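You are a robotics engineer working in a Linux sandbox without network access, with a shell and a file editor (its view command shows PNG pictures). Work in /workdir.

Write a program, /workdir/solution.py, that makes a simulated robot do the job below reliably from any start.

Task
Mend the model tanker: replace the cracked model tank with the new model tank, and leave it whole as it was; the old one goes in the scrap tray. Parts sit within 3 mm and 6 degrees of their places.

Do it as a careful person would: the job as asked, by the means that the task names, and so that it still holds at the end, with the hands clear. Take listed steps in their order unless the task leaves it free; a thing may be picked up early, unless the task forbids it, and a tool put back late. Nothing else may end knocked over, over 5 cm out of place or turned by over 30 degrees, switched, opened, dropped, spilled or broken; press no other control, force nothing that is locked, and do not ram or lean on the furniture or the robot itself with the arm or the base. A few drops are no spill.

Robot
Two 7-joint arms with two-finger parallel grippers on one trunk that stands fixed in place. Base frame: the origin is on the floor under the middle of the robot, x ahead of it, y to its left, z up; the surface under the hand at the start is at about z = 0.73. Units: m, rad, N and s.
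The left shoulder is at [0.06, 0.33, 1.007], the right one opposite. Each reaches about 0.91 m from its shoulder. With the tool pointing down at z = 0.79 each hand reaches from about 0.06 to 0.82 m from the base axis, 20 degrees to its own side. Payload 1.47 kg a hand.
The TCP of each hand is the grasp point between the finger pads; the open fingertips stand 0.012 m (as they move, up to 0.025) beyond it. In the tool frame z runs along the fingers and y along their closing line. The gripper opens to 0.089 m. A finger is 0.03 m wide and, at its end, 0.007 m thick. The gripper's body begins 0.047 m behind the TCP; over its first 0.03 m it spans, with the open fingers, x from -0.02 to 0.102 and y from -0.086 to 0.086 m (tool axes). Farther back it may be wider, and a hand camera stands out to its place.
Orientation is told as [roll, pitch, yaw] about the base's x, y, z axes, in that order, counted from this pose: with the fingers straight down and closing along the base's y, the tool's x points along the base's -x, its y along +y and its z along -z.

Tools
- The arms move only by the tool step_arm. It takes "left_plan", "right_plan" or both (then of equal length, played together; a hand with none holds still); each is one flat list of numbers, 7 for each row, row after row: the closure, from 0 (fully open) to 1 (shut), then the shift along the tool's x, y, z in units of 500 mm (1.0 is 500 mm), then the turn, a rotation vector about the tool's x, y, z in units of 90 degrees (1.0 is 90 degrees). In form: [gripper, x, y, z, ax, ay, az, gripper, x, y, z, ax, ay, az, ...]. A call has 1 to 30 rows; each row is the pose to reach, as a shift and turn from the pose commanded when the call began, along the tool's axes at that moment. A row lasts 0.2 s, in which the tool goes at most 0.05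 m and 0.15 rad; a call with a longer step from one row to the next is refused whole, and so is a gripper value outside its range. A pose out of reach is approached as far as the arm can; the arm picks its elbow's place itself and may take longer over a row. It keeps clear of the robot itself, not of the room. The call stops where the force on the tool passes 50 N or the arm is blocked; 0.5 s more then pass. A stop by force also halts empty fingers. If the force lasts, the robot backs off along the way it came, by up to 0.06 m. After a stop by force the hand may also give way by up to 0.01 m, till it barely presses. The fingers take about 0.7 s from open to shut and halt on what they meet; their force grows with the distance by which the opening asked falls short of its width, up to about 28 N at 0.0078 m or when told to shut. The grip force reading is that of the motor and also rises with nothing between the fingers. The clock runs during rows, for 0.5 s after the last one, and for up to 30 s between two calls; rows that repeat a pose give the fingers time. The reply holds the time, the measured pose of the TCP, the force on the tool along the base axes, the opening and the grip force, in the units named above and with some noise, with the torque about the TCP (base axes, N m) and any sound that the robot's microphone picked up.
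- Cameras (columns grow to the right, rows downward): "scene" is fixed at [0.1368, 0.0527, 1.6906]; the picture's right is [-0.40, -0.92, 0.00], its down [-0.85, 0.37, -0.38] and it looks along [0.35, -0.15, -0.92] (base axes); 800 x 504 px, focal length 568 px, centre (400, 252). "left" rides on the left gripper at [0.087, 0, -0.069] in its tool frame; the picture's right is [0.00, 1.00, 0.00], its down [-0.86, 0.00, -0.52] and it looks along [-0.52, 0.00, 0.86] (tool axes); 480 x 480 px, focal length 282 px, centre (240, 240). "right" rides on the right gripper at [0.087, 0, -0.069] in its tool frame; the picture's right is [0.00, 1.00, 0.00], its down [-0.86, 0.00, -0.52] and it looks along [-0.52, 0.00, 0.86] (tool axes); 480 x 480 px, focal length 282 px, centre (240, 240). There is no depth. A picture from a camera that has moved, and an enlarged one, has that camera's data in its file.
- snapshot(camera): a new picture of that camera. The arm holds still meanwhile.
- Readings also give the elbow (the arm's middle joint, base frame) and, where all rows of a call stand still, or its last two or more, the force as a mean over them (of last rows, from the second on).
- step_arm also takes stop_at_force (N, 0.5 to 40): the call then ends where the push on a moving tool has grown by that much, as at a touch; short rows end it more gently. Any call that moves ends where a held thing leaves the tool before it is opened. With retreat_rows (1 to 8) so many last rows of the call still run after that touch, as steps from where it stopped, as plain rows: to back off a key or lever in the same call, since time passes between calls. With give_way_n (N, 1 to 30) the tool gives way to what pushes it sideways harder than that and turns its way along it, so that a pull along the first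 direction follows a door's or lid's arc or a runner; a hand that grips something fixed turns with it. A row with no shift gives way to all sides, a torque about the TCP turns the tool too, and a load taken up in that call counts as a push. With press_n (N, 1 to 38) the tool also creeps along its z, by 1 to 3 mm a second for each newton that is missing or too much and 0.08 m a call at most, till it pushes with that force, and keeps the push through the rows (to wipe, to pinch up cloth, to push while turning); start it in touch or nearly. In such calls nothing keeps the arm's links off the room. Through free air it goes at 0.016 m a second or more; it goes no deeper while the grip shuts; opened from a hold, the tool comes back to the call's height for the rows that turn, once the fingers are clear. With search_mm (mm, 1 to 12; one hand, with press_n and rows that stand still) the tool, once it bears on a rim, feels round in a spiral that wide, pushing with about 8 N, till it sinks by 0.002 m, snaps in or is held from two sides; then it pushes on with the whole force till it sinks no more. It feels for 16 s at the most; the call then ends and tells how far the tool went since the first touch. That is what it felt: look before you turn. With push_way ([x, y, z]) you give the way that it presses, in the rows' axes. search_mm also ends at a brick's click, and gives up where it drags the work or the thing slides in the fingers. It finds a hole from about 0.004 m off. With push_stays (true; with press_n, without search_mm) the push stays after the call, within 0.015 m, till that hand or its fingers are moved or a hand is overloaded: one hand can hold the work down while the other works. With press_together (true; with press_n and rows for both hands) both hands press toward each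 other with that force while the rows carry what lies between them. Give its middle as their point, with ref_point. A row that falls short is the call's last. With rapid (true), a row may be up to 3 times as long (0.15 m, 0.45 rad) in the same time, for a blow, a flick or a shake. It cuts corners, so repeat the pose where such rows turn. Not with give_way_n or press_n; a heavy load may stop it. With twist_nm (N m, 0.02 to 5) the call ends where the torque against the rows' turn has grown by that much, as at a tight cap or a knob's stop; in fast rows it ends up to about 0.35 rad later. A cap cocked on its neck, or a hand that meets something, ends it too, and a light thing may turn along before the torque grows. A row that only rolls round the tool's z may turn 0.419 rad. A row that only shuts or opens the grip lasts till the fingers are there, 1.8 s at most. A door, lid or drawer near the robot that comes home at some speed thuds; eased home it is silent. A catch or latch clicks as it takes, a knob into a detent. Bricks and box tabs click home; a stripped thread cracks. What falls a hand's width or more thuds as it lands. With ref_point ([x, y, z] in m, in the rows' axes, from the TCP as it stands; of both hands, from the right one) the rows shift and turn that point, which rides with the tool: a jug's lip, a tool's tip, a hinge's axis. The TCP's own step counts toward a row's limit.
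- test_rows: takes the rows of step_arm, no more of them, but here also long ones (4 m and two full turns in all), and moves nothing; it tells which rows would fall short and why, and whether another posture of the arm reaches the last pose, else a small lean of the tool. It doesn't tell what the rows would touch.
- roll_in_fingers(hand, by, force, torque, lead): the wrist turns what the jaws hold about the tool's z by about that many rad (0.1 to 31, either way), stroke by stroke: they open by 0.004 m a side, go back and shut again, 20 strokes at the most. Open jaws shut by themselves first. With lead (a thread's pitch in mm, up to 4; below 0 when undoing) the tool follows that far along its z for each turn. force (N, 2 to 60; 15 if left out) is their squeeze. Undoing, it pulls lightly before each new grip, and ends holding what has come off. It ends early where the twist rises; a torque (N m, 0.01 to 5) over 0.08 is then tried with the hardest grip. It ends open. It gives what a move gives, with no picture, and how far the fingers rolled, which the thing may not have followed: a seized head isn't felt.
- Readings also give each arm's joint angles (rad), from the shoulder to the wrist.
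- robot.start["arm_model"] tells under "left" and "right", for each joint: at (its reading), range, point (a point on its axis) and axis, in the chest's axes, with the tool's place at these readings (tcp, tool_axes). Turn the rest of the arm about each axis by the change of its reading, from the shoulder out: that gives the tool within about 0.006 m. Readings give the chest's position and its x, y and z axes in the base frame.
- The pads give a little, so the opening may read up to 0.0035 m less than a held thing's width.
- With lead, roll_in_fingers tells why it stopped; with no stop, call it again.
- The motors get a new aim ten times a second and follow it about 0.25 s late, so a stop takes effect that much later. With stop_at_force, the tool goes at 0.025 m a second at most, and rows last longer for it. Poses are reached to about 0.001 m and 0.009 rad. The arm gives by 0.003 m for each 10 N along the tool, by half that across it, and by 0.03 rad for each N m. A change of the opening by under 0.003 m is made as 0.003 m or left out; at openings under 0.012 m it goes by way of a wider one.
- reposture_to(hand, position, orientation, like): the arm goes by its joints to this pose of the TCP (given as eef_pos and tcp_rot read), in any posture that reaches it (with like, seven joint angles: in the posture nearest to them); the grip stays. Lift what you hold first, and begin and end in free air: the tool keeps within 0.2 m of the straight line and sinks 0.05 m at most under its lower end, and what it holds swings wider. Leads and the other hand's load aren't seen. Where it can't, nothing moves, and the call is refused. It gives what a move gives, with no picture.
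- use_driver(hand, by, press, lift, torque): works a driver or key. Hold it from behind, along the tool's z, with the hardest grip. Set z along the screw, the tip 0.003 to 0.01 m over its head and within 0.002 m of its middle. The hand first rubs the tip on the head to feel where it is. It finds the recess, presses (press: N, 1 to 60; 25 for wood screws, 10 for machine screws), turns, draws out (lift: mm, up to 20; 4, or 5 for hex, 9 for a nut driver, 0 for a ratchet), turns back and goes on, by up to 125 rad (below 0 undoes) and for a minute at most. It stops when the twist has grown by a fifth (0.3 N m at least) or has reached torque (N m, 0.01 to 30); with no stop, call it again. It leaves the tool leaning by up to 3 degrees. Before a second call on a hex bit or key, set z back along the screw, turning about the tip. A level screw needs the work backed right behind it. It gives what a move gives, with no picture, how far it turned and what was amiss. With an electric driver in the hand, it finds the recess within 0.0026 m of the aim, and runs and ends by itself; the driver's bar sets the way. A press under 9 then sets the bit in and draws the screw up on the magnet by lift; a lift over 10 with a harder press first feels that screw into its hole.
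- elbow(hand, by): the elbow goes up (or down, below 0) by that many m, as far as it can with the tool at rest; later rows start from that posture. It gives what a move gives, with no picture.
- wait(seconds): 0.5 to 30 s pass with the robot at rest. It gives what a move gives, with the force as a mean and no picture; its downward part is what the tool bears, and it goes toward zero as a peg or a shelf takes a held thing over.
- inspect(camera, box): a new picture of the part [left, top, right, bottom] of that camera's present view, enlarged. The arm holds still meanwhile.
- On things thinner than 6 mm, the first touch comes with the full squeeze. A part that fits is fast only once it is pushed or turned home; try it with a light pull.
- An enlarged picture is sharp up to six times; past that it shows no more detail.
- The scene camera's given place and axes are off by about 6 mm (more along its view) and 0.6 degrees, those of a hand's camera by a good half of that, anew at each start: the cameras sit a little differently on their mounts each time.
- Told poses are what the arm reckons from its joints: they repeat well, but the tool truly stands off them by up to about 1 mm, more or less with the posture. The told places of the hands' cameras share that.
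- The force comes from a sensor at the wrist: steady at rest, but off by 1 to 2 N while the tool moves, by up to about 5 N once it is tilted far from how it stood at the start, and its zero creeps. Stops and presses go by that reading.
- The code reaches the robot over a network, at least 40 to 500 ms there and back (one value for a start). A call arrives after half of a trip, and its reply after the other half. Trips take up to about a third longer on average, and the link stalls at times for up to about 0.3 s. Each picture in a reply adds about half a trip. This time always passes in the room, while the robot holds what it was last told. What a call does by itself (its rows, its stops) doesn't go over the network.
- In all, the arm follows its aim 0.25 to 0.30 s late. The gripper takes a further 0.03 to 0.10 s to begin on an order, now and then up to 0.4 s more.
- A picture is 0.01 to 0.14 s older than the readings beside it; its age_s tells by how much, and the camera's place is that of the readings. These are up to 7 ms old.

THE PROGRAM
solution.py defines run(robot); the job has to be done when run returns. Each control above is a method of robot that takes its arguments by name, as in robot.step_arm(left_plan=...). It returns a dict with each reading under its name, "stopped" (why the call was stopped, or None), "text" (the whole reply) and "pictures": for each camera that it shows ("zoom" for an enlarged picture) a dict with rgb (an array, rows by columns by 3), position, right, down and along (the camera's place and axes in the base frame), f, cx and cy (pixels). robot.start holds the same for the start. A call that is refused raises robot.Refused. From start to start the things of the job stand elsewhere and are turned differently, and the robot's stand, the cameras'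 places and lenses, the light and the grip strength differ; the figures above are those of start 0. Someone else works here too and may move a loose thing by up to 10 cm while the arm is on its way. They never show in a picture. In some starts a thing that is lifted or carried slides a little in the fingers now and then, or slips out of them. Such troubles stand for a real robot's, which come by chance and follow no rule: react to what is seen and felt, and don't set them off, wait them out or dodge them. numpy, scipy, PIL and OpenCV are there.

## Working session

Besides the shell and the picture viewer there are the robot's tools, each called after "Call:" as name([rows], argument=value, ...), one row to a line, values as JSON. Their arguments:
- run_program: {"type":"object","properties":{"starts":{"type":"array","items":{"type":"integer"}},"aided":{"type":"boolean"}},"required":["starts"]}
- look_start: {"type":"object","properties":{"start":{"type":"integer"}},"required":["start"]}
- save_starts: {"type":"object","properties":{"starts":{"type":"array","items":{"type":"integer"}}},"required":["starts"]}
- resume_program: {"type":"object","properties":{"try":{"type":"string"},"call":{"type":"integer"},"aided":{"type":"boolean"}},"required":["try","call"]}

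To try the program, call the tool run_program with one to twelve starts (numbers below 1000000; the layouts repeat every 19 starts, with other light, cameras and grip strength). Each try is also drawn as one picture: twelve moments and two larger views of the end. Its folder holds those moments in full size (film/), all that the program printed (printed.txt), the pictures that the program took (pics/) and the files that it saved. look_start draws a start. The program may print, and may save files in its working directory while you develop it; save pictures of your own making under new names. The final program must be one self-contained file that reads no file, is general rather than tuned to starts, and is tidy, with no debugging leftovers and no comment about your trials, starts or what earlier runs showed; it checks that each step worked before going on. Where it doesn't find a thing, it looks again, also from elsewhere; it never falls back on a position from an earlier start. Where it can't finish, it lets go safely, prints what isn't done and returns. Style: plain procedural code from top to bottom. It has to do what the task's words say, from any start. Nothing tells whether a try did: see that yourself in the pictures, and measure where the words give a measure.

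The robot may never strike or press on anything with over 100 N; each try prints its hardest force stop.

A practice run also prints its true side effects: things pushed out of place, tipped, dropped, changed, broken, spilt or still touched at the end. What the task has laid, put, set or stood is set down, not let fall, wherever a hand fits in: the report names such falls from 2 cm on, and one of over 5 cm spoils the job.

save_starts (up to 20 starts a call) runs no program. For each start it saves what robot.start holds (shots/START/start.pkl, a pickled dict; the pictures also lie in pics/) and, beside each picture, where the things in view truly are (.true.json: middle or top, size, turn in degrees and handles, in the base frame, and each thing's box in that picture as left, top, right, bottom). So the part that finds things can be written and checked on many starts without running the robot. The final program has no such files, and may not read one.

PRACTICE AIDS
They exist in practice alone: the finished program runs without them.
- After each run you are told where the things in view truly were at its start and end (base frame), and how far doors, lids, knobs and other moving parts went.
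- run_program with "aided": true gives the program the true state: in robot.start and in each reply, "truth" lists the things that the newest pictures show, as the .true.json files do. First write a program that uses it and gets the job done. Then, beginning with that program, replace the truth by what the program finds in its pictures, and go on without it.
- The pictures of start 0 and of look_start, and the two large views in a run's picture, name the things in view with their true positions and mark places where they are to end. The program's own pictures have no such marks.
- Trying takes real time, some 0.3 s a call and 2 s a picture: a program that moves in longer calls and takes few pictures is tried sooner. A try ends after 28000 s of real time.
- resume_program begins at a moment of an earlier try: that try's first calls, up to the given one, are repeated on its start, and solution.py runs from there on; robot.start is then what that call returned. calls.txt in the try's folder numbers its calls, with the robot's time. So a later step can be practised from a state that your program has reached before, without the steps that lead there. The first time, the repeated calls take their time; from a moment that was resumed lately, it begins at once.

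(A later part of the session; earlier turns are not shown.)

```bash
cd /workdir; cat src/a_shapes.py src/b_vision.py
```

```text
"""Mend the model tanker: swap its cracked tank for the new one.

The ladder and the two straps are taken off and stood on the board, the cracked
tank goes into the scrap tray, the new tank into the pocket of the deck, and the
straps and the ladder go back. Things are found by their colours in the pictures
of the hand cameras and measured by fitting their outlines to the edges there.

Lengths are in mm, angles in rad, and poses are 4 x 4 matrices.
"""
import itertools
import re
from types import SimpleNamespace as Record

import cv2
import numpy as np
from numpy.linalg import inv, norm
from scipy.ndimage import binary_fill_holes, binary_propagation, gaussian_filter1d
from scipy.spatial import cKDTree
from scipy.spatial.transform import Rotation


# ---------------------------------------------------------------------------
# Poses
# ---------------------------------------------------------------------------

def frame(shift=(0, 0, 0), turn=(0, 0, 0)):
    """The pose with this position and rotation vector."""
    pose = np.eye(4)
    pose[:3, :3] = Rotation.from_rotvec(turn).as_matrix()
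    pose[:3, 3] = shift
    return pose


def change(start, end):
    """Shift and rotation vector (six numbers) from one pose to another, in the first one's axes."""
    step = inv(start) @ end
    return np.r_[step[:3, 3], Rotation.from_matrix(step[:3, :3]).as_rotvec()]


def moved(pose, step):
    """The pose after a step of six numbers in its own axes."""
    return pose @ frame(step[:3], step[3:])


def raised(pose, by):
    return frame((0, 0, by)) @ pose


def apply(pose, points):
    return points @ pose[:3, :3].T + pose[:3, 3]


def apply_each(poses, points):
    return points @ np.swapaxes(poses[..., :3, :3], -1, -2) + poses[..., None, :3, 3]


def wrap(angle):
    return (angle + np.pi) % (2 * np.pi) - np.pi


def agree(one, other, shift, turn):
    """Whether two poses differ by less than this shift and this turn."""
    step = change(one, other)
    return norm(step[:3]) < shift and norm(step[3:]) < turn


def squared(pose):
    """The pose with its steepest axis made vertical."""
    axis = np.argmax(abs(pose[2, :3]))
    lean = np.cross(pose[:3, axis] * np.sign(pose[2, axis]), (0, 0, 1))
    return pose @ frame(turn=lean @ pose[:3, :3])


EITHER_END = [np.eye(4), frame(turn=(0, 0, np.pi))]
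POINT_DOWN = np.diag([-1.0, 1.0, -1.0, 1.0])


# ---------------------------------------------------------------------------
# Shapes: each is a list of convex solids, with z up from its foot and x along the tanker
# ---------------------------------------------------------------------------

RUNG = 10
DIRECTIONS = np.array([d for d in itertools.product(range(-2, 3), repeat=3) if max(map(abs, d)) == 2], float)
DIRECTIONS /= norm(DIRECTIONS, axis=1, keepdims=True)


def solid(points, colour, traced=True):
    """The hull of some points. One that isn't traced only hides what lies behind it."""
    return Record(points=points, colour=colour, traced=traced, extent=(points @ DIRECTIONS.T).max(0))


def pair(points, colour, traced=True):
    """A solid and its mirror image on the other side."""
    return [solid(points * [1, side, 1], colour, traced) for side in (1, -1)]


def placed_at(pose, shape):
    return [solid(apply(pose, part.points), part.colour, part.traced) for part in shape]


def rounded(points, radius):
    return (np.array(points, float)[:, None] + DIRECTIONS * radius).reshape(-1, 3)


def box(xs, ys, zs, radius=0):
    corners = np.array(list(itertools.product(*[(low + radius, high - radius) for low, high in (xs, ys, zs)])), float)
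    return rounded(corners, radius) if radius else corners


def lattice(xs, ys, zs, step=8):
    """Points that fill a box."""
    axes = [np.linspace(low, high, int(np.ceil((high - low) / step)) + 1) for low, high in (xs, ys, zs)]
    return np.stack(np.meshgrid(*axes), axis=-1).reshape(-1, 3)


def disc(radius, z, count=24):
    around = np.arange(count) * 2 * np.pi / count
    return np.c_[radius * np.cos(around), radius * np.sin(around), np.full(count, z)]


def plate(half_x, half_y, radius, zs):
    """A flat box with rounded corners."""
    return (box((radius - half_x, half_x - radius), (radius - half_y, half_y - radius), zs)[:, None]
            + disc(radius, 0, 16)).reshape(-1, 3)


def chassis_shape():
    cab_side = [(-124.9, 47), (-124.9, 70.7), (-116.7, 94.2), (-73.2, 94.2), (-73.2, 47)]
    shape = [solid(box((-147.6, 111.6), (-50, 50), (0, 13), 1.2), 'wood'),
             solid(box((-131, 74), (-36.5, 36.5), (14, 40)), 'black', traced=False),
             solid(box((-66, 90), (-36, 36), (41, 51)), 'deck'),
             solid(box((-50.5, 50.5), (-15.6, 15.6), (51.02, 51.03)), 'shade'),
             solid(rounded([(x, y, z) for x, z in cab_side for y in (-31.7, 31.7)], 3), 'red'),
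             solid(box((-109.7, -101.1), (-21.9, 21.9), (95.8, 102.8), 2.1), 'blue'),
             solid(box((66.2, 90.1), (-34.9, 34.9), (50.9, 85.4), 2.6), 'red')]
    for x in (-36, 36):
        shape += pair(box((x - 7.4, x + 7.4), (27.2, 31.6), (51.02, 51.03)), 'black')
    shape += pair(box((-125.1, -72.9), (34.8, 34.9), (60.8, 66.4)), 'white')
    return shape + pair(box((70.2, 86.4), (35, 35.1), (54, 81.3)), 'white')


def tank_shape(colour):
    circle = disc(1, 0, 48)[:, :2]
    section = np.sign(circle) * abs(circle) ** 0.55
    body = [np.c_[np.full(48, end * x), section * (27 - inset, 21.1 - inset) + (0, 27.8)]
            for end in (-1, 1) for x, inset in ((57.4, 0), (59.2, 0.75), (59.9, 2.5))]
    cap = [disc(8, 48.6), disc(8, 51.2), disc(4.8, 52.6), disc(0.5, 53.4)]
    return [solid(np.vstack(body), colour), solid(np.vstack(cap), 'white'),
            solid(box((-50.1, 50.1), (-15, 15), (0, 7)), 'black')]


def strap_shape():
    return ([solid(box((-6.9, 6.9), (-31.15, 31.15), (49.4, 52.9), 0.8), 'silver')]
            + pair(box((-6.9, 6.9), (27.5, 31.15), (0, 49.4)), 'silver')
            + pair(box((-6.8, 6.8), (14.8, 17.4), (51.9, 59.4), 0.7), 'silver'))


def ladder_shape():
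    rung = np.vstack([disc(1.2, y, 12) for y in (-12, 12)])[:, [0, 2, 1]]
    return (pair(box((-65.8, 65.8), (11.1, 14), (0, 9.8), 0.45), 'yellow')
            + [solid(rung + (x, 0, 5.1), 'yellow') for x in range(-60, 61, RUNG)])


def tray_shape():
    rim = [(-79, 48.2, 22.4), (79, 48.2, 22.4)], [(83.2, -44, 22.4), (83.2, 44, 22.4)]
    return ([solid(rounded(bar, 1.6) * (side, side, 1), 'tin') for bar in rim for side in (1, -1)]
            + [solid(plate(80, 45, 6, (0, 4)), 'tin', traced=False)])


def tip_depth(opening):
    """How far the fingertips stand beyond the TCP; they swing on links."""
    return np.sqrt(55 ** 2 - (opening / 2 - 9) ** 2) - 30


def gripper_shape(opening):
    """Fingers, their links and the gripper's body, in the tool frame."""
    tip = np.array([0, opening / 2, tip_depth(opening)])
    pad = plate(14.3, 18.5, 1.7, (0.17, 1.88))[:, [0, 2, 1]] + tip - (0, 0, 18.5)
    back = plate(16.55, 18, 2.6, (1.88, 6.93))[:, [0, 2, 1]] + tip - (0, 0, 18)
    rib = box((-10.05, 10.05), (6.93, 12.8), (-45, -12.6)) + tip
    inner = np.vstack([box((-19, 19), (2, 19), (-60, -42)) + tip, box((-19, 19), (10, 70), (-80, -70))])
    outer = np.vstack([box((-10, 10), (8, 19), (-60, -42)), box((-10, 10), (35, 55), (-75, -57))]) + tip
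    return (pair(pad, 'black') + pair(back, 'black') + pair(rib, 'black')
            + pair(inner, 'black', traced=False) + pair(outer, 'black', traced=False)
            + [solid(box((-20, 20), (-60, 60), (-80, -46)), 'white', traced=False)])


def gripper_points(opening):
    """Points on all that could bump into something: fingers, links, camera and wrist."""
    tip = np.array([0, opening / 2, tip_depth(opening)])
    half = np.vstack([lattice((-16.5, 16.5), (0, 7), (-36, 0), 12) + tip,
                      lattice((-10, 10), (13, 13), (-13, -13)) + tip,
                      lattice((-19, 19), (2, 22), (-42, -42)) + tip,
                      lattice((-12, 12), (22, 42), (-55, -55)) + tip,
                      lattice((-20, 20), (0, 70), (-47, -47), 12),
                      lattice((20, 104), (0, 30), (-47, -47), 12),
                      lattice((112, 112), (0, 30), (-90, -60), 15),
                      lattice((-62, 48), (0, 48), (-190, -80), 55)])
    return np.vstack([half, half * (1, -1, 1)])


def corners_of(shape):
    return np.vstack([part.points for part in shape])


def ray_lengths(part, origins, rays):
    """How many times its own length each ray goes before it enters a solid; inf where it misses."""
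    slope = rays @ DIRECTIONS.T
    length = (part.extent - origins @ DIRECTIONS.T) / np.where(abs(slope) < 1e-12, 1e-12, slope)
    enter = np.where(slope < -1e-12, length, -np.inf).max(1)
    leave = np.where(slope >= -1e-12, length, np.inf).min(1)
    return np.where((enter <= leave) & (leave > 0), enter, np.inf)


# ---------------------------------------------------------------------------
# Measuring a pose from the edges in a picture
# ---------------------------------------------------------------------------

def project(view, points):
    """Pixels of points that are given in the camera's axes."""
    return points[..., :2] / np.maximum(points[..., 2:], 1) * view.f + view.centre


def sample(image, pixels):
    pixels = pixels.astype(np.float32)
    return cv2.remap(image, pixels[..., 0], pixels[..., 1], cv2.INTER_LINEAR)


def outline(view, shape, pose, others, spacing=6):
    """Points on the visible outlines of a shape (camera axes), and the outward normals in the picture.

    The pose and those of the others, pairs of shape and pose, are in the camera's axes.
    """
    points, normals, owners = [], [], []
    for index, part in enumerate(shape):
        corners = apply(pose, part.points)
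        if not part.traced or corners[:, 2].min() < 10:
            continue
        hull = cv2.convexHull(project(view, corners).astype(np.float32), returnPoints=False)[:, 0]
        corners = corners[np.r_[hull, hull[0]]]
        pixels = project(view, corners)
        sides = np.diff(pixels, axis=0)
        run = np.r_[0, np.cumsum(norm(sides, axis=1))]
        at = np.arange(spacing / 2, run[-1], spacing)
        rays = np.c_[corners[:, :2], np.ones(len(corners))] / corners[:, 2:]
        x, y, nearness = (np.interp(at, run, column) for column in rays.T)
        along = sides[np.searchsorted(run, at) - 1]
        points += list(np.c_[x, y, np.ones(len(at))] / nearness[:, None])
        normals += list(along[:, ::-1] * (1, -1) / norm(along, axis=1, keepdims=True))
        owners += [index] * len(at)
    points, normals, owners = np.reshape(points, (-1, 3)), np.reshape(normals, (-1, 2)), np.array(owners, int)
    pixels = project(view, points)
    keep = ((pixels > 6) & (pixels < np.array(view.rgb.shape[1::-1]) - 7)).all(1)
    colours = np.array([part.colour for part in shape])[owners]
    aside = np.c_[normals, np.zeros(len(points))] * points[:, 2:] * 2 / view.f
    for other_shape, other_pose in [(shape, pose)] + others:
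        back = inv(other_pose)
        for index, part in enumerate(other_shape):
            test = np.flatnonzero(keep & ((owners != index) | (other_shape is not shape)))
            outer, inner = ((ray_lengths(part, back[:3, 3], (points[test] + side * aside[test]) @ back[:3, :3].T) - 1)
                            * points[test, 2] for side in (1, -1))
            blends_in = (colours[test] == part.colour) & (outer < 12)
            keep[test] = (np.minimum(outer, inner) > -2) & ~blends_in
    return points[keep], normals[keep]


def edge_evidence(view, shape, pose, others, reach=26):
    """For each outline point: how a step of the pose moves it along its normal, and the
    offsets (mm) and strengths of the picture's edges there, and the size of a pixel."""
    points, normals = outline(view, shape, pose, others)
    if len(points) == 0:
        return np.zeros((0, 6)), np.zeros((0, 2 * reach + 1)), np.zeros((0, 2 * reach + 1)), np.zeros(0)
    steps = np.arange(-reach - 4, reach + 5.0)
    lines = project(view, points)[:, None] + normals[:, None] * steps[:, None]
    along = normals[:, None, ::-1] * (1, -1)
    profiles = np.mean([sample(view.rgb, lines + along * k) for k in range(-2, 3)], axis=0)
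    slope = norm(gaussian_filter1d(profiles, 1.0, axis=1, order=1), axis=2)
    before, here, after = slope[:, 3:-5], slope[:, 4:-4], slope[:, 5:-3]
    peak = (here > before) & (here >= after) & (here > 2.5)
    offsets = steps[4:-4] + np.clip(0.5 * (before - after) / (before - 2 * here + after - 1e-9), -0.5, 0.5)
    pixel = points[:, 2] / view.f
    push = np.c_[normals, -(normals * points[:, :2]).sum(1) / points[:, 2]] @ pose[:3, :3]
    levers = np.c_[push, np.cross(apply(inv(pose), points), push)]
    return levers, offsets * pixel[:, None], np.where(peak, here / (here + 12), 0), pixel


def best_grid_step(levers, strengths, pixel, spread):
    """The step in the three freest directions that brings most of the outline onto edges."""
    sway = spread * np.sqrt((levers ** 2).mean(0))
    freest = np.argsort(-sway)[:3]
    steps = np.zeros((15 ** 3, 6))
    steps[:, freest] = np.array(list(itertools.product(np.linspace(-2, 2, 15), repeat=3))) * spread[freest]
    cell = max(1.0, 0.17 * sway.max() / np.median(pixel))
    strengths = np.pad(np.minimum(gaussian_filter1d(strengths, cell, axis=1) * cell * 2.5, 0.7), ((0, 0), (1, 1)))
    width = strengths.shape[1]
    columns = np.clip(np.rint(steps @ levers.T / pixel).astype(int) + width // 2, 0, width - 1)
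    score = strengths[np.arange(len(pixel)), columns].mean(1)
    return steps[np.argmax(score * (1 - 0.01 * ((steps / spread) ** 2).sum(1)))]


def fit(shape, guess, spread, cameras, leeway=0.3):
    """The pose near the guess that suits the edges best, and the share of the outline found on edges.

    spread: how far the guess may be off, as six numbers in its own axes.
    cameras: for each picture its view, its pose and what else stands there (shapes and poses).
    leeway: how near to an edge a point of the outline has to be to count as on it.
    """
    pose, spread = guess, np.array(spread, float)
    for stage, slack in enumerate((1.2, 0.8, 0.4, 0.25)):
        evidence = [edge_evidence(view, shape, inv(eye) @ pose, [(s, inv(eye) @ p) for s, p in others])
                    for view, eye, others in cameras]
        levers, offsets, strengths, pixel = (np.concatenate(column) for column in zip(*evidence))
        if len(pixel) < 15:
            return guess, 0.0
        step = best_grid_step(levers, strengths, pixel, spread) if stage == 0 else np.zeros(6)
        rows = np.arange(len(pixel))
        for width in np.geomspace(slack, slack / 2, 4):
            width = np.maximum(width, 0.7 * pixel)
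            weights = strengths * np.exp(-0.5 * ((offsets - (levers @ step)[:, None]) / width[:, None]) ** 2)
            chosen = weights.argmax(1)
            weighted = levers.T * weights[rows, chosen] / (2 * width) ** 2
            step = np.linalg.solve(weighted @ levers + np.diag(spread ** -2),
                                   weighted @ offsets[rows, chosen] - change(guess, pose) / spread ** 2)
        pose = moved(pose, step)
    on_edge = (strengths > 0) & (abs(offsets - (levers @ step)[:, None]) < np.maximum(0.8 * pixel, leeway)[:, None])
    return pose, on_edge.any(1).mean()
```

```bash
cd /workdir; cat src/c_find.py src/d_arms.py
```

```text
# ---------------------------------------------------------------------------
# Finding things by their colours
# ---------------------------------------------------------------------------

# Ranges of hue (degrees), saturation and lightness, counted from the board's own colour.
COLOURS = {'red': ((-30, 7), (0.36, 9), (-9, 9)),
           'pink': ((4, 38), (0.4, 0.95), (-9, 9)),
           'wood': ((12, 48), (0.25, 0.7), (-1, 0.4)),
           'yellow': ((46, 88), (0.35, 9), (-9, 9)),
           'blue': ((-130, -65), (0.25, 9), (-9, 9)),
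           'silver': ((-95, 5), (0.07, 0.3), (-0.3, 9)),
           'tin': ((-100, 0), (0.07, 0.3), (-1, 9)),
           'board': ((-999, 999), (-1, 0.07), (-0.8, 0.4))}
LOOKALIKES = {'red': ['red'], 'pink': ['wood'], 'yellow': [], 'silver': ['silver', 'tin', 'deck', 'shade', 'white']}
CELL = 4.0
GROUND = np.stack(np.meshgrid(np.arange(200, 1000, CELL), np.arange(-650, 650, CELL), indexing='ij'), axis=-1)


def camera_of(view):
    return view.tool @ view.arm.mount


def pixels_of(view, points):
    return project(view, apply(inv(camera_of(view)), points))


def uncovered(view, bodies, colours=None):
    """0 where the picture shows one of these shapes at its pose (in one of these colours), else 1."""
    mask = np.ones(view.rgb.shape[:2], np.float32)
    solids = [(apply(pose, part.points), part.colour) for shape, pose in bodies for part in shape]
    for points, colour in sorted(solids, key=lambda placed: placed[0][:, 2].max()):
        corners = apply(inv(camera_of(view)), points)
        if corners[:, 2].min() > 1:
            hull = cv2.convexHull(np.rint(project(view, corners)).astype(np.int32))
            cv2.fillConvexPoly(mask, hull, float(colours is not None and colour not in colours))
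    return cv2.erode(mask, np.ones((5, 5), np.uint8))


def sort_colours(view, level):
    """Gives the view a map for each colour. The board's tint is followed from picture to picture."""
    logs = np.log(cv2.GaussianBlur(view.rgb, (0, 0), 1.0) + 6)
    tints = np.dstack([logs[..., 0] - logs[..., 1], logs[..., 1] - logs[..., 2], logs.mean(2)])
    middle = GROUND[50:150:2, 90:-90:2]
    pixels = pixels_of(view, np.dstack([middle, np.full(middle.shape[:2], level)]))
    seen = sample(tints, pixels)[sample(uncovered(view, view.own), pixels) > 0.99]
    if view.arm.tint is None:
        view.arm.tint = np.median(seen, axis=0)
    for _ in range(4):
        alike = seen[norm(seen[:, :2] - view.arm.tint[:2], axis=1) < 0.045]
        if len(alike) > 100:
            view.arm.tint = np.median(alike, axis=0)
    red, yellow, light = np.moveaxis(tints - view.arm.tint, 2, 0)
    saturation = np.hypot(red, yellow)
    measures = np.degrees(np.arctan2(yellow, red)), saturation, light
    view.colours = {}
    for name, ranges in COLOURS.items():
        shares = [np.clip(np.minimum(value - low, high - value) / blur + 0.5, 0, 1)
                  for value, (low, high), blur in zip(measures, ranges, (8, 0.25 * saturation + 0.01, 0.15))]
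        view.colours[name] = np.prod(shares, axis=0).astype(np.float32)


def ground_map(views, masks, colour, ground, height):
    """How much of a colour the pictures show at these places, all taken to lie at one height."""
    total, count = 0, 1e-6
    for view, mask in zip(views, masks):
        pixels = pixels_of(view, np.dstack([ground, np.full(ground.shape[:2], height)]))
        blur = 1.5 * view.f / max(camera_of(view)[2, 3] - height, 100)
        total = total + sample(cv2.GaussianBlur(view.colours[colour] * mask, (0, 0), blur), pixels)
        count = count + sample(mask, pixels)
    return total / np.maximum(count, 1)


def top_view(shape):
    """A grid of points over an upright shape, dropped onto it, and the colour met by each."""
    corners = corners_of(shape)
    axes = [np.arange(low - 10, high + 10, 2.3) for low, high in zip(corners.min(0)[:2], corners.max(0))]
    points = np.array(list(itertools.product(*axes, [200.0])))
    drops = np.array([ray_lengths(part, points, np.array([[0, 0, -1.0]])) for part in shape])
    met = np.isfinite(drops.min(0))
    points[met, 2] -= drops.min(0)[met]
    return points, np.where(met, np.array([part.colour for part in shape])[drops.argmin(0)], '')


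def colour_marks(shape):
    """For each telling colour of a shape: points that show it from above, and points around them that don't."""
    points, colours = top_view(shape)
    marks = {}
    for colour in sorted(set(colours) & set(COLOURS)):
        inside = points[colours == colour]
        gap, nearest = cKDTree(inside[:, :2]).query(points[:, :2])
        around = np.c_[points[:, :2], inside[nearest, 2]][(gap > 4) & (gap < 10)]
        marks[colour] = [np.random.default_rng(0).permutation(group)[:60] for group in (inside, around)]
    return marks


def scan(marks, views, masks, level, ground, count):
    """The likeliest upright poses, on this part of the ground, of the thing with these marks."""
    edge = 45
    rows, columns = ground.shape[:2]
    maps, best, best_yaw = {}, np.full((rows, columns), -1.0), np.zeros((rows, columns))
    for yaw in np.radians(np.arange(0, 360, 5)):
        score = np.zeros((rows, columns), np.float32)
        for colour, groups in marks.items():
            for points, sign in zip(groups, (1, -1)):
                for x, y, z in np.rint(apply(frame(turn=(0, 0, yaw)), points) / (CELL, CELL, 8)).astype(int):
                    if (colour, z) not in maps:
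                        maps[colour, z] = np.pad(ground_map(views, masks, colour, ground, level + 8 * z), edge)
                    score += maps[colour, z][edge + x:edge + x + rows, edge + y:edge + y + columns] * (sign / len(points))
        best_yaw[score > best] = yaw
        best = np.maximum(best, score)
    poses, top = [], best.max()
    while len(poses) < count and best.max() > max(0.6 * top, 0.05):
        cell = np.unravel_index(best.argmax(), best.shape)
        poses.append(frame((*ground[cell], level), (0, 0, best_yaw[cell])))
        best[norm(ground - ground[cell], axis=2) < 14] = -1
    return poses


def skin_of(shape):
    """Points spread over a shape's faces, and for each of DIRECTIONS how much each of them shows
    from there; that counts negative on faces that don't have the main colour."""
    corners = corners_of(shape)
    points = np.random.default_rng(0).uniform(corners.min(0) - 1, corners.max(0) + 1, (25000, 3))
    heights = np.array([points @ DIRECTIONS.T - part.extent for part in shape])
    nearest = heights.max(2).argmin(0)
    heights = heights[nearest, np.arange(len(points))]
    chosen = np.flatnonzero((heights.max(1) > 0) & (heights.max(1) < 0.6))[:720]
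    points, normals = points[chosen], DIRECTIONS[heights[chosen].argmax(1)]
    signs = np.array([1 if part.colour == shape[0].colour else -1 for part in shape])[nearest[chosen]]
    unhidden = [np.all([np.isinf(ray_lengths(part, points, way[None])) for part in shape], axis=0) for way in DIRECTIONS]
    return points - normals, np.maximum(DIRECTIONS @ normals.T, 0) * unhidden * signs


def signs_of(colour, view, others, area):
    """A map of what speaks for a part of this colour in an area of the ground, and what against it.

    Silvery patches that reach into the area from outside are the leaflet's paper.
    """
    eye, pixels = camera_of(view), np.indices(view.rgb.shape[1::-1]).T
    rays = np.dstack([(pixels - view.centre) / view.f, np.ones(pixels.shape[:2])]) @ eye[:3, :3].T
    within = area[cells_of(eye[:3, 3] + rays * (TABLE - eye[2, 3]) / np.minimum(rays[..., 2:], -0.01))]
    silvery = view.colours['silver'] > 0.3
    paper = binary_fill_holes(binary_propagation(silvery & ~within, mask=silvery))
    shown = view.colours[colour] * (0.2 + 0.8 * uncovered(view, others, LOOKALIKES[colour])) * ~paper
    return (shown - 0.15 - 0.4 * view.colours['board']) * uncovered(view, view.own) * within


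def tumble_search(shape, views, images, ground, heights):
    """Poses of a part that may lie any way up on this ground, the likeliest first.

    Random poses are nudged about and thinned out by the signs that the images show on their faces,
    and by whether they rest on what stands there, at these heights.
    """
    random, (surface, showing) = np.random.default_rng(0), skin_of(shape)

    def signs_at(points, blur):
        return [sample(cv2.GaussianBlur(image, (0, 0), blur), pixels_of(view, points)) for view, image in zip(views, images)]

    def merit(poses, blur):
        points = apply_each(poses, surface[::blur ** 2])
        gaps = (points[..., 2] - heights[cells_of(points)]).min(1)
        total = -abs(gaps - np.clip(gaps, -4, 18)) / 50
        for view, signs in zip(views, signs_at(points, blur)):
            sight = (camera_of(view)[:3, 3] - points[:, :1]) @ poses[:, :3, :3]
            total += np.mean(signs * showing[(sight[:, 0] @ DIRECTIONS.T).argmax(1), ::blur ** 2], axis=1)
        return total

    def nudged(poses, size):
        steps, pivots = np.tile(np.eye(4), (len(poses), 1, 1)), random.choice(surface, len(poses))
        amounts = random.standard_t(2, (len(poses), 6)) * (random.random((len(poses), 6)) < 0.35) * size
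        steps[:, :3, :3] = Rotation.from_rotvec(0.04 * amounts[:, 3:]).as_matrix()
        steps[:, :3, 3] = pivots - apply_each(steps, pivots[:, None])[:, 0] + amounts[:, :3]
        return poses @ steps

    count = 30000
    places = np.c_[random.choice(ground, 10 ** 6), np.full(10 ** 6, TABLE + 70)] + random.uniform(-1, 1, (10 ** 6, 3)) * (2, 2, 70)
    odds = np.maximum(sum(signs_at(places.reshape(1000, -1, 3), 1)).ravel().astype(float), 1e-3) ** 3
    yaws = Rotation.from_rotvec(random.uniform(-np.pi, np.pi, (count, 1)) * (0, 0, 1))
    leans = Rotation.from_rotvec(random.normal(0, 0.4, (count, 3)) * random.integers(0, 2, (count, 1)))
    poses = np.tile(np.eye(4), (count, 1, 1))
    poses[:, :3, :3] = (leans * yaws * Rotation.create_group('O')[random.integers(0, 24, count)]).as_matrix()
    poses[:, :3, 3] = (random.choice(places, count, p=odds / odds.sum())
                       - apply_each(poses, random.choice(surface, (count, 1)))[:, 0])
    for count, rounds, size in ((2000, 25, 3), (500, 50, 2), (80, 80, 1)):
        merits = merit(poses, size)
        best = np.argsort(-merits)[:count]
        poses, merits = poses[best], merits[best]
        for _ in range(rounds):
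            trials = nudged(poses, size)
            gains = merit(trials, size) - merits
            poses[gains > 0], merits = trials[gains > 0], merits + np.maximum(gains, 0)
    log('   merits', np.sort(merits)[::-1][:40:4])  #DEV
    return poses[np.argsort(-merits)]


def likeness(shape, pose, cameras):
    """The share of a shape that shows its proper colours, less half the share of its surroundings that does."""
    totals, counts = np.zeros(2), np.zeros(2)
    for view, eye, others in cameras:
        corners = project(view, apply(inv(eye) @ pose, corners_of(shape)))
        low, high = np.clip([corners.min(0) - 12, corners.max(0) + 12], 0, view.rgb.shape[0] - 1)
        pixels = np.random.default_rng(0).uniform(low, high, (900, 2))
        rays = np.c_[(pixels - view.centre) / view.f, np.ones(len(pixels))]
        depths = [ray_lengths(part, back[:3, 3], rays @ back[:3, :3].T)
                  for parts, back in [(s, inv(p) @ eye) for s, p in [(shape, pose)] + others] for part in parts]
        first = np.where(np.isfinite(np.min(depths, axis=0)), np.argmin(depths, axis=0), -1)
        area = np.prod(high - low) / len(pixels)
        for colour in {part.colour for part in shape} & set(COLOURS):
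            shown = sample(view.colours[colour], pixels[None])[0]
            inside = np.isin(first, [index for index, part in enumerate(shape) if part.colour == colour])
            totals += area * np.array([shown[inside].sum(), shown[first < 0].sum()])
            counts += area * np.array([inside.sum(), (first < 0).sum()])
    inside, around = totals / np.maximum(counts, 150)
    return inside - around / 2


# ---------------------------------------------------------------------------
# Arms and cameras. Here and below, a step that fails raises RuntimeError.
# ---------------------------------------------------------------------------

FULLY_OPEN = 89.0
REACH = 636
ROW_UNITS = np.array([500, 500, 500, np.pi / 2, np.pi / 2, np.pi / 2])


def tool_pose(reply, name):
    turn = Rotation.from_euler('xyz', reply[name + '_tcp_rot']).as_rotvec()
    return frame(np.multiply(reply[name + '_eef_pos'], 1000), turn) @ POINT_DOWN


def camera_pose(picture):
    axes = np.c_[picture['right'], picture['down'], picture['along']]
    return frame(np.multiply(picture['position'], 1000), Rotation.from_matrix(axes).as_rotvec())


def new_arm(start, name, heard):
    """pose is the tool's measured pose and aim the commanded one; told_mount and mount are the
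    camera's told and true places on the tool; twist is the angle of the upper arm about itself."""
    pose = tool_pose(start, name)
    mount = inv(pose) @ camera_pose(start['pictures'][name])
    shoulder = np.add(start['chest position'], start['arm_model'][name]['point'][0]) * 1000
    return Record(name=name, side=np.sign(shoulder[1]), shoulder=shoulder, on=None, pose=pose, aim=pose,
                  opening=start[name + '_opening'] * 1000, asked=FULLY_OPEN, holds=None, grasp=None, heard=heard,
                  force=np.zeros(3), told_mount=mount, mount=None, looks=1, tint=None, resting=False,
                  twist=0, outmost=np.inf)


def wrist_of(pose):
    return pose[..., :3, 3] - 247 * pose[..., :3, 2]


def stretch(arm, pose):
    """The distance from shoulder to wrist joint with the tool at this pose; the arm is straight at 649."""
    way, axis = wrist_of(pose) - arm.shoulder, pose[..., :3, 2]
    return np.hypot(norm(np.cross(way, axis), axis=-1) - 76, (way * axis).sum(-1))


def bearing(arm, pose):
    """The direction of the wrist from the shoulder."""
    way = wrist_of(pose) - arm.shoulder
    return np.arctan2(way[..., 1], way[..., 0])


def wrist_turn(arm, pose):
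    """The angle of the last joint: 0 with the camera on the far side, and never to pass through pi."""
    return wrap(np.arctan2(-pose[..., 0, 1], pose[..., 1, 1]) + np.pi - bearing(arm, pose))


def hand_pose(position, camera_side, lean=0.0):
    """Fingers down, the camera toward the bearing camera_side, and leaning so that it looks more steeply."""
    return frame(position, (0, 0, camera_side + np.pi)) @ frame(turn=(0, lean, 0)) @ POINT_DOWN


def drawn_in(arm, pose, limit=REACH):
    """The pose, shifted toward the shoulder if it needs more stretch than this."""
    while stretch(arm, pose) > limit:
        pose = frame(np.r_[arm.shoulder[:2] - pose[:2, 3], 0] / 400) @ pose
    return pose


def withdrawn(pose, by):
    """The tool drawn up as steeply as it can be without a finger nearing what lies between them."""
    up, pose = (0, 0, 1) - pose[..., 2:3, 1] * pose[..., :3, 1], pose.copy()
    pose[..., :3, 3] += by * up / (norm(up, axis=-1, keepdims=True) + 1e-9)
    return pose


def poses_between(arm, start, end, pace):
    """The rows of a way that is as straight as the reach allows, turning the way round that the wrist allows."""
    swing = wrist_turn(arm, end) + bearing(arm, end) - wrist_turn(arm, start) - bearing(arm, start)
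    lean = change(frame(turn=(0, 0, swing)) @ start, end)[3:]
    shift = end[:3, 3] - start[:3, 3]
    count = int(max(norm(shift) / pace, (abs(swing) + norm(lean)) / min(0.13, 0.02 * pace))) + 1
    limit = max(REACH, stretch(arm, start), stretch(arm, end)) + 0.5
    poses = []
    for share in np.arange(1, count + 1) / count:
        pose = frame(turn=(0, 0, swing * share)) @ start @ frame(turn=lean * share)
        pose[:3, 3] = start[:3, 3] + shift * share
        poses.append(drawn_in(arm, pose, limit))
    return poses


def has_reached(arm, target, slack):
    """Whether the tool is at the target, but for some slack and for what the arm gives under its load."""
    slack += 1.3 * norm(arm.force)
    return agree(arm.pose, target, slack, slack / 90)


def listen(arm, reply):
    """Notes the sounds of the straps' catches: a snap as one takes, a pop as one lets go."""
    for line in reply['text'].splitlines():
        if line.startswith('heard'):
            arm.heard += re.findall('snap|pop', line)


def take_readings(arm, reply):
    arm.pose = tool_pose(reply, arm.name)
    arm.force = np.array(reply[arm.name + '_wrist_force'])
    arm.opening = reply[arm.name + '_opening'] * 1000
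    arm.twist = reply[arm.name + '_joint angles'][2]
    listen(arm, reply)
    trace(arm, reply)  #DEV
    if reply['stopped'] or not has_reached(arm, arm.aim, 4):
        arm.aim = arm.pose


def play(robot, arm, poses, **options):
    """Runs the rows. Tells whether they ended at a touch that was asked for."""
    arm.resting = False
    for first in range(0, len(poses), 24):
        batch = poses[first:first + 24]
        closure = np.clip(1 - arm.asked / FULLY_OPEN, 0, 1)
        rows = [np.r_[closure, change(arm.aim, pose) / ROW_UNITS] for pose in batch]
        reply = robot.step_arm(**{arm.name + '_plan': np.concatenate(rows).tolist()}, **options)
        arm.aim = batch[-1]
        take_readings(arm, reply)
        if arm.holds and (arm.opening < max(arm.grasp.width - 12, 0.5) or 'left the' in (reply['stopped'] or '')):
            lost, arm.holds = arm.holds, None
            lost.pose, lost.on, lost.found = arm.pose @ lost.pose, None, False
            raise RuntimeError(f'the {lost.name} slipped out of the fingers')
        if reply['stopped']:
            if options and 'as was asked' in reply['stopped']:
                return True
            raise RuntimeError(reply['stopped'])
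        if not has_reached(arm, batch[-1], 8):
            raise RuntimeError(f'the {arm.name} hand fell short of its aim')
    return False


def move(robot, arm, *targets, pace=40, **options):
    """Goes in straight lines through the targets, by at most pace in a row."""
    poses = []
    for start, end in zip((arm.aim,) + targets, targets):
        poses += poses_between(arm, start, end, pace)
    return play(robot, arm, poses, **options)


def set_opening(robot, arm, opening):
    arm.asked = min(opening, FULLY_OPEN)
    play(robot, arm, [arm.aim])


def go_by_joints(robot, arm, pose):
    """Goes to a posture with the elbow straight above the arm, and so clear of the walls."""
    like = [-arm.side * bearing(arm, pose), 0, 0, 1.74, 0, 1.42, arm.side * wrist_turn(arm, pose)]
    reply = robot.reposture_to(hand=arm.name, position=(pose[:3, 3] / 1000).tolist(), like=np.array(like).tolist(),
                               orientation=Rotation.from_matrix((pose @ POINT_DOWN)[:3, :3]).as_euler('xyz').tolist())
    arm.aim = pose
    take_readings(arm, reply)


def picture_view(arm, picture):
    """own: the shapes and poses of the gripper and of what it holds."""
    tool = camera_pose(picture) @ inv(arm.told_mount)
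    held = [(arm.holds.shape, tool @ arm.holds.pose)] if arm.holds else []
    return Record(rgb=picture['rgb'].astype(np.float32), f=picture['f'], arm=arm, tool=tool,
                  centre=np.array([picture['cx'], picture['cy']]) - 0.5,
                  own=[(gripper_shape(arm.opening), tool)] + held)


def snapshot(robot, arm):
    """A picture of the hand's camera. The place told with it is finer than the tool's own reading."""
    reply = robot.snapshot(camera=arm.name)
    if 'heard' in reply['text']: log('SNAPSHOT', reply['text'])  #DEV
    picture = reply['pictures'][arm.name]
    arm.looks += 1
    told = inv(arm.pose) @ camera_pose(picture)
    arm.told_mount = moved(arm.told_mount, change(arm.told_mount, told) / arm.looks)
    view = picture_view(arm, picture)
    arm.aim = moved(arm.aim, change(arm.aim, view.tool) / 2)
    keep(view)  #DEV
    return view


def calibrate(robot, arm):
    """Finds how the camera truly sits on the gripper, from the outlines of the open fingers."""
    views = [snapshot(robot, arm)]
    for part in ([0, 245, 200, 445], [280, 245, 480, 445]):
        views.append(picture_view(arm, robot.inspect(camera=arm.name, box=part)['pictures']['zoom']))
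    fingers = placed_at(inv(arm.told_mount), gripper_shape(arm.opening))
    offset, support = np.eye(4), 0
    for spread, chosen in (((4, 4, 7), views[:1]), ((2, 2, 3), views[:1]), ((2, 2, 2), views[1:])):
        offset, support = fit(fingers, offset, spread + (0.006,) * 3, [(view, np.eye(4), []) for view in chosen])
    log('calibrate', arm.name, deg(change(np.eye(4), inv(offset))), round(support, 2))  #DEV
    if support < 0.5:
        raise RuntimeError(f'the {arm.name} camera does not show the fingers clearly')
    arm.mount = arm.told_mount @ inv(offset)
```

```bash
cd /workdir; cat src/e_things.py
```

```text
# ---------------------------------------------------------------------------
# The things of the job
# ---------------------------------------------------------------------------

TABLE, BOARD = 730.0, 9.0
BOARD_SIZE = np.array([320, 760])
QUARTER = np.pi / 2
KEEL = 0.9
ACROSS = {'x': (0, 0, QUARTER), 'y': (0, 0, 0), 'z': (QUARTER, 0, 0), 'y+z': (KEEL, 0, 0), 'y-z': (-KEEL, 0, 0)}
ALL_ROUND = np.arange(-16, 16) * np.pi / 16
ANY_FACE = [((0, 0, 0), 0), ((0, QUARTER, 0), 20), ((0, -QUARTER, 0), 20),
            ((QUARTER, 0, 0), 45), ((-QUARTER, 0, 0), 45), ((np.pi, 0, 0), 45)]


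def grasps_of(shape, core, pinches):
    """The ways of holding a part, as tool poses in its own frame.

    A pinch is a point, the axis that the fingers close along, the width there, the tool's tilts about
    that axis and a cost. The fingertips stay inside the box core, and so off what the part lies on.
    Only a proper grasp, from above and across the full width, will do for putting the part in its place.
    """
    grasps, (low, high) = [], np.transpose(core)
    for (point, axis, width, tilts, cost), end in itertools.product(pinches, EITHER_END):
        tips = np.array([(x, 0, tip_depth(width)) for x in (-16.5, 16.5)])
        for tilt in tilts:
            tool = frame(point, ACROSS[axis]) @ end @ frame(turn=(0, tilt, 0)) @ POINT_DOWN @ frame((0, 0, 11 - tips[0, 2]))
            corners = apply(tool, tips)
            tool[:3, 3] += ((tool[:3, 2] < -0.6) * np.maximum(low - corners.min(0), 0)
                            - (tool[:3, 2] > 0.6) * np.maximum(corners.max(0) - high, 0))
            if apply(inv(tool), corners_of(shape))[:, 2].min() > -42:
                grasps += [Record(tool=tool @ frame((0, 0, -back)), pinch=frame(point, ACROSS[axis]), width=width,
                                  opening=width + room, cost=cost + extra, proper=axis == 'y' and abs(tilt) < 0.6)
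                           for room, back, extra in ((18, 0, 0), (8, 0, 5), (8, 4, 10))]
    return grasps


def tank_details(colour):
    """Of a part: stances are the turns in which it may be stood on the board, each with a cost;
    peg is the corner that enters its seat first, at the slant (roll, pitch).

    A tank can also rest keeled over on the edge of its foot; stood less aslant, it sinks upright.
    """
    shape = tank_shape(colour)
    pinches = ([((x, 0, 30), 'y', 54.1, ALL_ROUND, abs(x) / 6) for x in (0, -30, 30)]
               + [((x, 0, 24.5), 'z', 48.9, ALL_ROUND, 8) for x in (-30, 30)]
               + [((0, y, 26.4), axis, 58.6, ALL_ROUND[13:20], 8) for y, axis in ((-1.1, 'y+z'), (1.1, 'y-z'))])
    return dict(shape=shape, grasps=grasps_of(shape, ((-58, 58), (-25, 25), (19.5, 47)), pinches),
                stances=ANY_FACE + [((0.42, 0, 0), 10), ((-0.42, 0, 0), 10)], peg=(50.1, 15), slant=(0.1, 0.05))


def strap_details():
    shape = strap_shape()
    pinches = ([((0, 0, z), 'y', 62.3, ALL_ROUND, cost) for z, cost in ((40, 0), (20, 6))]
               + [((0, y, 45), 'x', 13.8, ALL_ROUND, 8) for y in (-22, 22)]
               + [((0, y, 22), 'y', 3.7, (-QUARTER, QUARTER), 8) for y in (-29.3, 29.3)])
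    return dict(shape=shape, grasps=grasps_of(shape, ((-5.4, 5.4), (-29, 29), (20, 57)), pinches),
                stances=ANY_FACE, peg=(6.9, 0), slant=(0, 0.2))


def ladder_details():
    """One that lies on its side is tipped, so that it sinks flat. It is alike either way up."""
    shape = ladder_shape()
    pinches = ([((x, 0, 5), 'y', 28, ALL_ROUND, abs(x) / 3) for x in (0, -45, 45)]
               + [((0, y, 4.9), 'z', 9.8, ALL_ROUND, 8) for y in (-12.5, 12.5)])
    return dict(shape=shape, grasps=grasps_of(shape, ((-64, 64), (-12, 12), (2, 7.8)), pinches),
                stances=[((0, 0, 0), 0), ((1, 0, 0), 20), ((-1, 0, 0), 20)], peg=(0, 0), slant=(0, 0),
                twins=EITHER_END + [end @ frame((0, 0, 9.8), (np.pi, 0, 0)) for end in EITHER_END])


def new_thing(name, shape, on=None, pose=None, twins=EITHER_END, **details):
    """pose is counted from what the thing is on: the chassis, the tray, an arm or, if None, the floor.
    twins are the turns that leave it looking the same."""
    corners = corners_of(shape)
    return Record(name=name, shape=shape, on=on, pose=pose, found=on is not None, placed=False, fallen=False,
                  twins=twins, marks=colour_marks(shape), bulk=lattice(*zip(corners.min(0), corners.max(0))), **details)


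def new_job(robot):
    """The parts are listed in the order in which they go home; seat is a part's pose there."""
    chassis = new_thing('chassis', chassis_shape(), twins=[np.eye(4)])
    tray = new_thing('scrap tray', tray_shape())
    old = new_thing('cracked tank', on=chassis, pose=frame((0, 0, 45)), home=tray, seat=frame((0, 0, 4)),
                    **tank_details('pink'))
    new = new_thing('new tank', home=chassis, seat=old.pose, **tank_details('red'))
    *straps, ladder = [new_thing(name, on=chassis, pose=frame(seat), home=chassis, seat=frame(seat), **details)
                       for name, seat, details in (('front strap', (-36, 0, 45), strap_details()),
                                                   ('rear strap', (36, 0, 45), strap_details()),
                                                   ('ladder', (0, 0, 98), ladder_details()))]
    parts, heard = [old, new, *straps, ladder], []
    return Record(robot=robot, arms=[new_arm(robot.start, name, heard) for name in ('left', 'right')], heard=heard,
                  chassis=chassis, tray=tray, tanks=[old, new], straps=straps, ladder=ladder, parts=parts,
                  things=[chassis, tray] + parts, level=TABLE + BOARD, board=None, on_board=None, free=None,
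                  surveys=0, failures=[])


def where(thing):
    return thing.pose if thing.on is None else where(thing.on) @ thing.pose


def put_on(thing, carrier, pose):
    thing.on, thing.pose = carrier, pose if carrier is None else inv(where(carrier)) @ pose


def homes(part):
    """The poses in which a part is at home: as it was, and end for end."""
    return [where(part.home) @ part.seat @ end for end in EITHER_END]


def is_home(part, shift, turn):
    return any(agree(home, where(part), shift, turn) for home in homes(part))


def is_in_tray(job, tank, height=36):
    """Whether a tank's middle lies well inside the tray's rim and under this height, as it does on the tray's floor."""
    middle = apply(inv(where(job.tray)) @ where(tank), tank.bulk.mean(0))
    return all(abs(middle) < (55, 28, height))


def held(job, thing):
    return any(arm.holds is thing for arm in job.arms)


def other_arm(job, arm):
    return next(other for other in job.arms if other is not arm)


def riders(job, thing):
    """The parts that sit fast on a thing; only the chassis has any."""
    return [part for part in job.parts if part.found and part.on is thing is job.chassis]


def bodies(job, but=None):
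    """Shapes and poses of all that stands in a known place, but for one thing and its riders."""
    left_out = [but] + riders(job, but) + [arm.holds for arm in job.arms]
    return [(thing.shape, where(thing)) for thing in job.things
            if thing.found and (thing.on or thing).pose is not None and thing not in left_out]


# ---------------------------------------------------------------------------
# Knowing where the things are
# ---------------------------------------------------------------------------

def cells_of(points):
    cells = np.rint((points[..., :2] - GROUND[0, 0]) / CELL).astype(int)
    return tuple(np.moveaxis(np.clip(cells, 0, np.array(GROUND.shape[:2]) - 1), -1, 0))


def ground_near(points, margin):
    (top, bottom), (left, right) = cells_of(np.array([points.min(0) - margin, points.max(0) + margin]))
    return GROUND[top:bottom + 1, left:right + 1]


def lowest(thing, pose):
    return apply(pose, corners_of(thing.shape))[:, 2].min()


def grounded(job, thing, pose):
    """The pose let down, or raised, onto the board."""
    return raised(pose, job.level - lowest(thing, pose))


def rolled_over(tank, pose):
    """The poses in which a tank can lie at the place of this one, along the same line."""
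    middle = tank.bulk.mean(0)
    line = frame(apply(pose, middle), (0, 0, np.arctan2(pose[1, 0], pose[0, 0])))
    rolls = [line @ frame(turn=(roll, 0, 0)) @ frame(-middle) for roll in (0, KEEL, -KEEL, QUARTER, -QUARTER, np.pi)]
    return [raised(rolled, lowest(tank, pose) - lowest(tank, rolled)) for rolled in rolls]


def expectation(job, thing):
    """The thing's believed pose, laid flat on the board if it nearly is so, and how far that may be off."""
    pose = where(thing) if thing.on else grounded(job, thing, squared(thing.pose))
    if not agree(pose, where(thing), 4.5, 0.06):
        return where(thing), (2, 2, 2, 0.02, 0.02, 0.02)
    up = abs(pose[2, :3])
    return pose, np.r_[3 - 1.8 * up, 0.003 + 0.017 * up]


def judge(job, thing, guess, spread, views):
    """How well the thing fits the pictures near this guess, from 0 to 1, and its pose there.

    Its riders are fitted along with it. The tray's shiny rim shows no sharp edges.
    """
    shape = thing.shape + [solid(apply(part.pose, piece.points), piece.colour, piece.traced and part is not job.ladder)
                           for part in riders(job, thing) for piece in part.shape]
    cameras = [(view, camera_of(view), view.own + bodies(job, thing)) for view in views]
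    pose, support = fit(shape, guess, spread, cameras, 1.2 if thing is job.tray else 0.3)
    like = likeness(shape, pose, cameras)
    log('   judge', thing.name, '%.2f %.2f' % (support, like), 'at', short(pose), 'moved', deg(change(guess, pose)))  #DEV
    return support * np.sqrt(max(like, 0)), pose


def likeliest_twin(thing, pose):
    """Of the poses that look the same, the one that is most upright and least turned from the believed one."""
    heading = np.zeros(3) if thing.pose is None else where(thing)[:3, 0]
    return max((pose @ twin for twin in thing.twins), key=lambda twin: 10 * twin[2, 2] + twin[:3, 0] @ heading)


def upright_guesses(job, thing, views, anywhere=False):
    """Poses on the board at which the pictures show the thing's colours, and how far each may be off."""
    ground = ground_near(GROUND[job.board], 0) if anywhere else ground_near(where(thing)[None, :2, 3], 230)
    masks = [uncovered(view, view.own + bodies(job, thing)) for view in views]
    for pose in scan(thing.marks, views, masks, job.level, ground, 4):
        if job.board[cells_of(pose[:3, 3])]:
            yield likeliest_twin(thing, pose), (5, 4, 1.5, 0.003, 0.003, 0.04)
    if thing is job.tray and job.tanks[0].on is None:
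        yield grounded(job, thing, rolled_over(job.tanks[0], job.tanks[0].pose)[0]), (10, 8, 1.5, 0.003, 0.003, 0.1)


def tumbled_guesses(job, part, views):
    """The same for a part that may lie any way up on or beside the board, or lean in its seat."""
    area = (abs(job.on_board + (30, 0)) < BOARD_SIZE / 2 + (100, 110)).all(2)
    images = [signs_of(part.shape[0].colour, view, bodies(job, part), area) for view in views]
    heights = cv2.erode(relief(job, part), np.ones((5, 5), np.uint8))
    poses = []
    for pose in tumble_search(part.shape, views, images, GROUND[area], heights):
        if len(poses) < 8 and not any(agree(pose @ twin, other, 6, 0.2) for other in poses for twin in part.twins):
            poses.append(pose)
    poses += [homes(part)[0] @ frame(turn=(0, lean, 0)) for lean in (0, -0.35, 0.35)]
    guesses = [(likeliest_twin(part, pose), (2, 2, 2, 0.06, 0.06, 0.06)) for pose in poses]
    return guesses + list(upright_guesses(job, part, views))


def mix_ups(job, thing, pose):
    """Poses that are easily taken for this one, each with a handicap: the ladder's
    a rung along, and those of a tank on the board when it is rolled over."""
    if thing is job.ladder:
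        return [(pose @ frame((RUNG * rungs, 0, 0)), 0.02) for rungs in (-1, 1)]
    if thing not in job.tanks or abs(pose[2, 0]) > 0.1 or pose[2, 3] > job.level + 40:
        return []
    return [(rolled, 0.12 * (rolled[2, 2] < 0.9)) for rolled in rolled_over(thing, grounded(job, thing, pose))
            if not agree(pose, rolled, 20, 0.3)]


def is_other_strap(job, thing, pose):
    """Whether a strap that seems to be at this pose is the other one."""
    others = [strap for strap in job.straps if thing in job.straps and strap is not thing and strap.found]
    return any(agree(where(other) @ end, pose, 12, 0.4) for other in others for end in EITHER_END)


def locate(job, thing, views, guesses, least=0.28):
    """Measures the thing where it is believed to be, or else at one of the guesses. Tells whether it is seen."""
    best, pose, carrier = 0, None, thing.on
    if thing.pose is not None:
        best, pose = judge(job, thing, *expectation(job, thing), views)
    if best > 0.42:
        guesses = (each for each in guesses if norm((each[0] - where(thing))[:3, 3]) < 40)
    for guess, spread in guesses if best < 0.65 else ():
        for _ in range(2):
            score, guess = judge(job, thing, guess, spread, views)
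            if score > max(best + 0.03, 0.36) and not is_other_strap(job, thing, guess):
                best, pose, carrier = score, guess, None
    for guess, handicap in mix_ups(job, thing, pose) if best > 0 else ():
        score, guess = judge(job, thing, guess, (1, 2, 2, 0.02, 0.02, 0.02), views)
        if score - handicap > best:
            best, pose = score - handicap, guess
    log('locate', thing.name, '%.2f' % best, short(pose), versus(thing, pose))  #DEV
    if best < least:
        return False
    put_on(thing, carrier, pose)
    thing.found, thing.placed = True, thing.placed and carrier is not None
    if thing is job.chassis:
        job.level += (pose[2, 3] - job.level) / 4
    return True


def measure_hold(view):
    """Measures how the held part sits in the fingers; it may have slid."""
    part, pinch = view.arm.holds, view.arm.grasp.pinch
    shape, believed = placed_at(inv(pinch), part.shape), view.tool @ part.pose @ pinch
    cameras = [(view, camera_of(view), view.own[:1])]
    fits = [fit(shape, believed @ frame((x, 0, z)), (1.1, 0.2, 1.1, 0.003, 0.03, 0.003), cameras)
            for x in range(-8, 9, 4) for z in range(-12, 13, 3)]
    pose, support = max(fits, key=lambda fitted: fitted[1] - norm(change(believed, fitted[0])) / 200)
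    pose = pose @ inv(pinch)
    log('hold', part.name, [round(float(support), 2)], deg(change(part.pose, inv(view.tool) @ pose)))  #DEV
    part.pose = inv(view.tool) @ pose
    view.own[1] = (part.shape, pose)


def look(job, arm):
    view = snapshot(job.robot, arm)
    sort_colours(view, job.level)
    if arm.holds:
        measure_hold(view)
    return view


def map_board(job, views):
    """Notes which cells of the ground belong to the board, and on which of them nothing unknown stands."""
    masks = [uncovered(view, view.own + bodies(job)) for view in views]
    job.free = ground_map(views, masks, 'board', GROUND, job.level) > 0.5
    options = []
    for yaw in np.radians(np.arange(-20, 21)):
        axes = frame(turn=(0, 0, yaw))[:2, :2]
        pattern = (abs((GROUND - GROUND.mean((0, 1))) @ axes) < BOARD_SIZE / 2).all(2).astype(np.float32)
        shares = cv2.filter2D(job.free.astype(np.float32), -1, pattern / pattern.sum(), borderType=cv2.BORDER_CONSTANT)
        options.append((shares.max(), GROUND.reshape(-1, 2)[shares.argmax()], axes))
    share, middle, axes = max(options, key=lambda option: option[0])
    log('board %.2f' % share, middle, np.degrees(np.arcsin(axes[1, 0])).round())  #DEV
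    if share < 0.3:
        raise RuntimeError('the board is not to be seen')
    job.on_board = (GROUND - middle) @ axes
    job.board = (abs(job.on_board) < BOARD_SIZE / 2).all(2)
    job.free = job.board & (job.free | (cv2.dilate(relief(job), np.ones((7, 7), np.uint8)) > job.level + 1))
    for arm in job.arms:
        arm.outmost = arm.side * middle[1] + BOARD_SIZE[1] / 2 + 40
```

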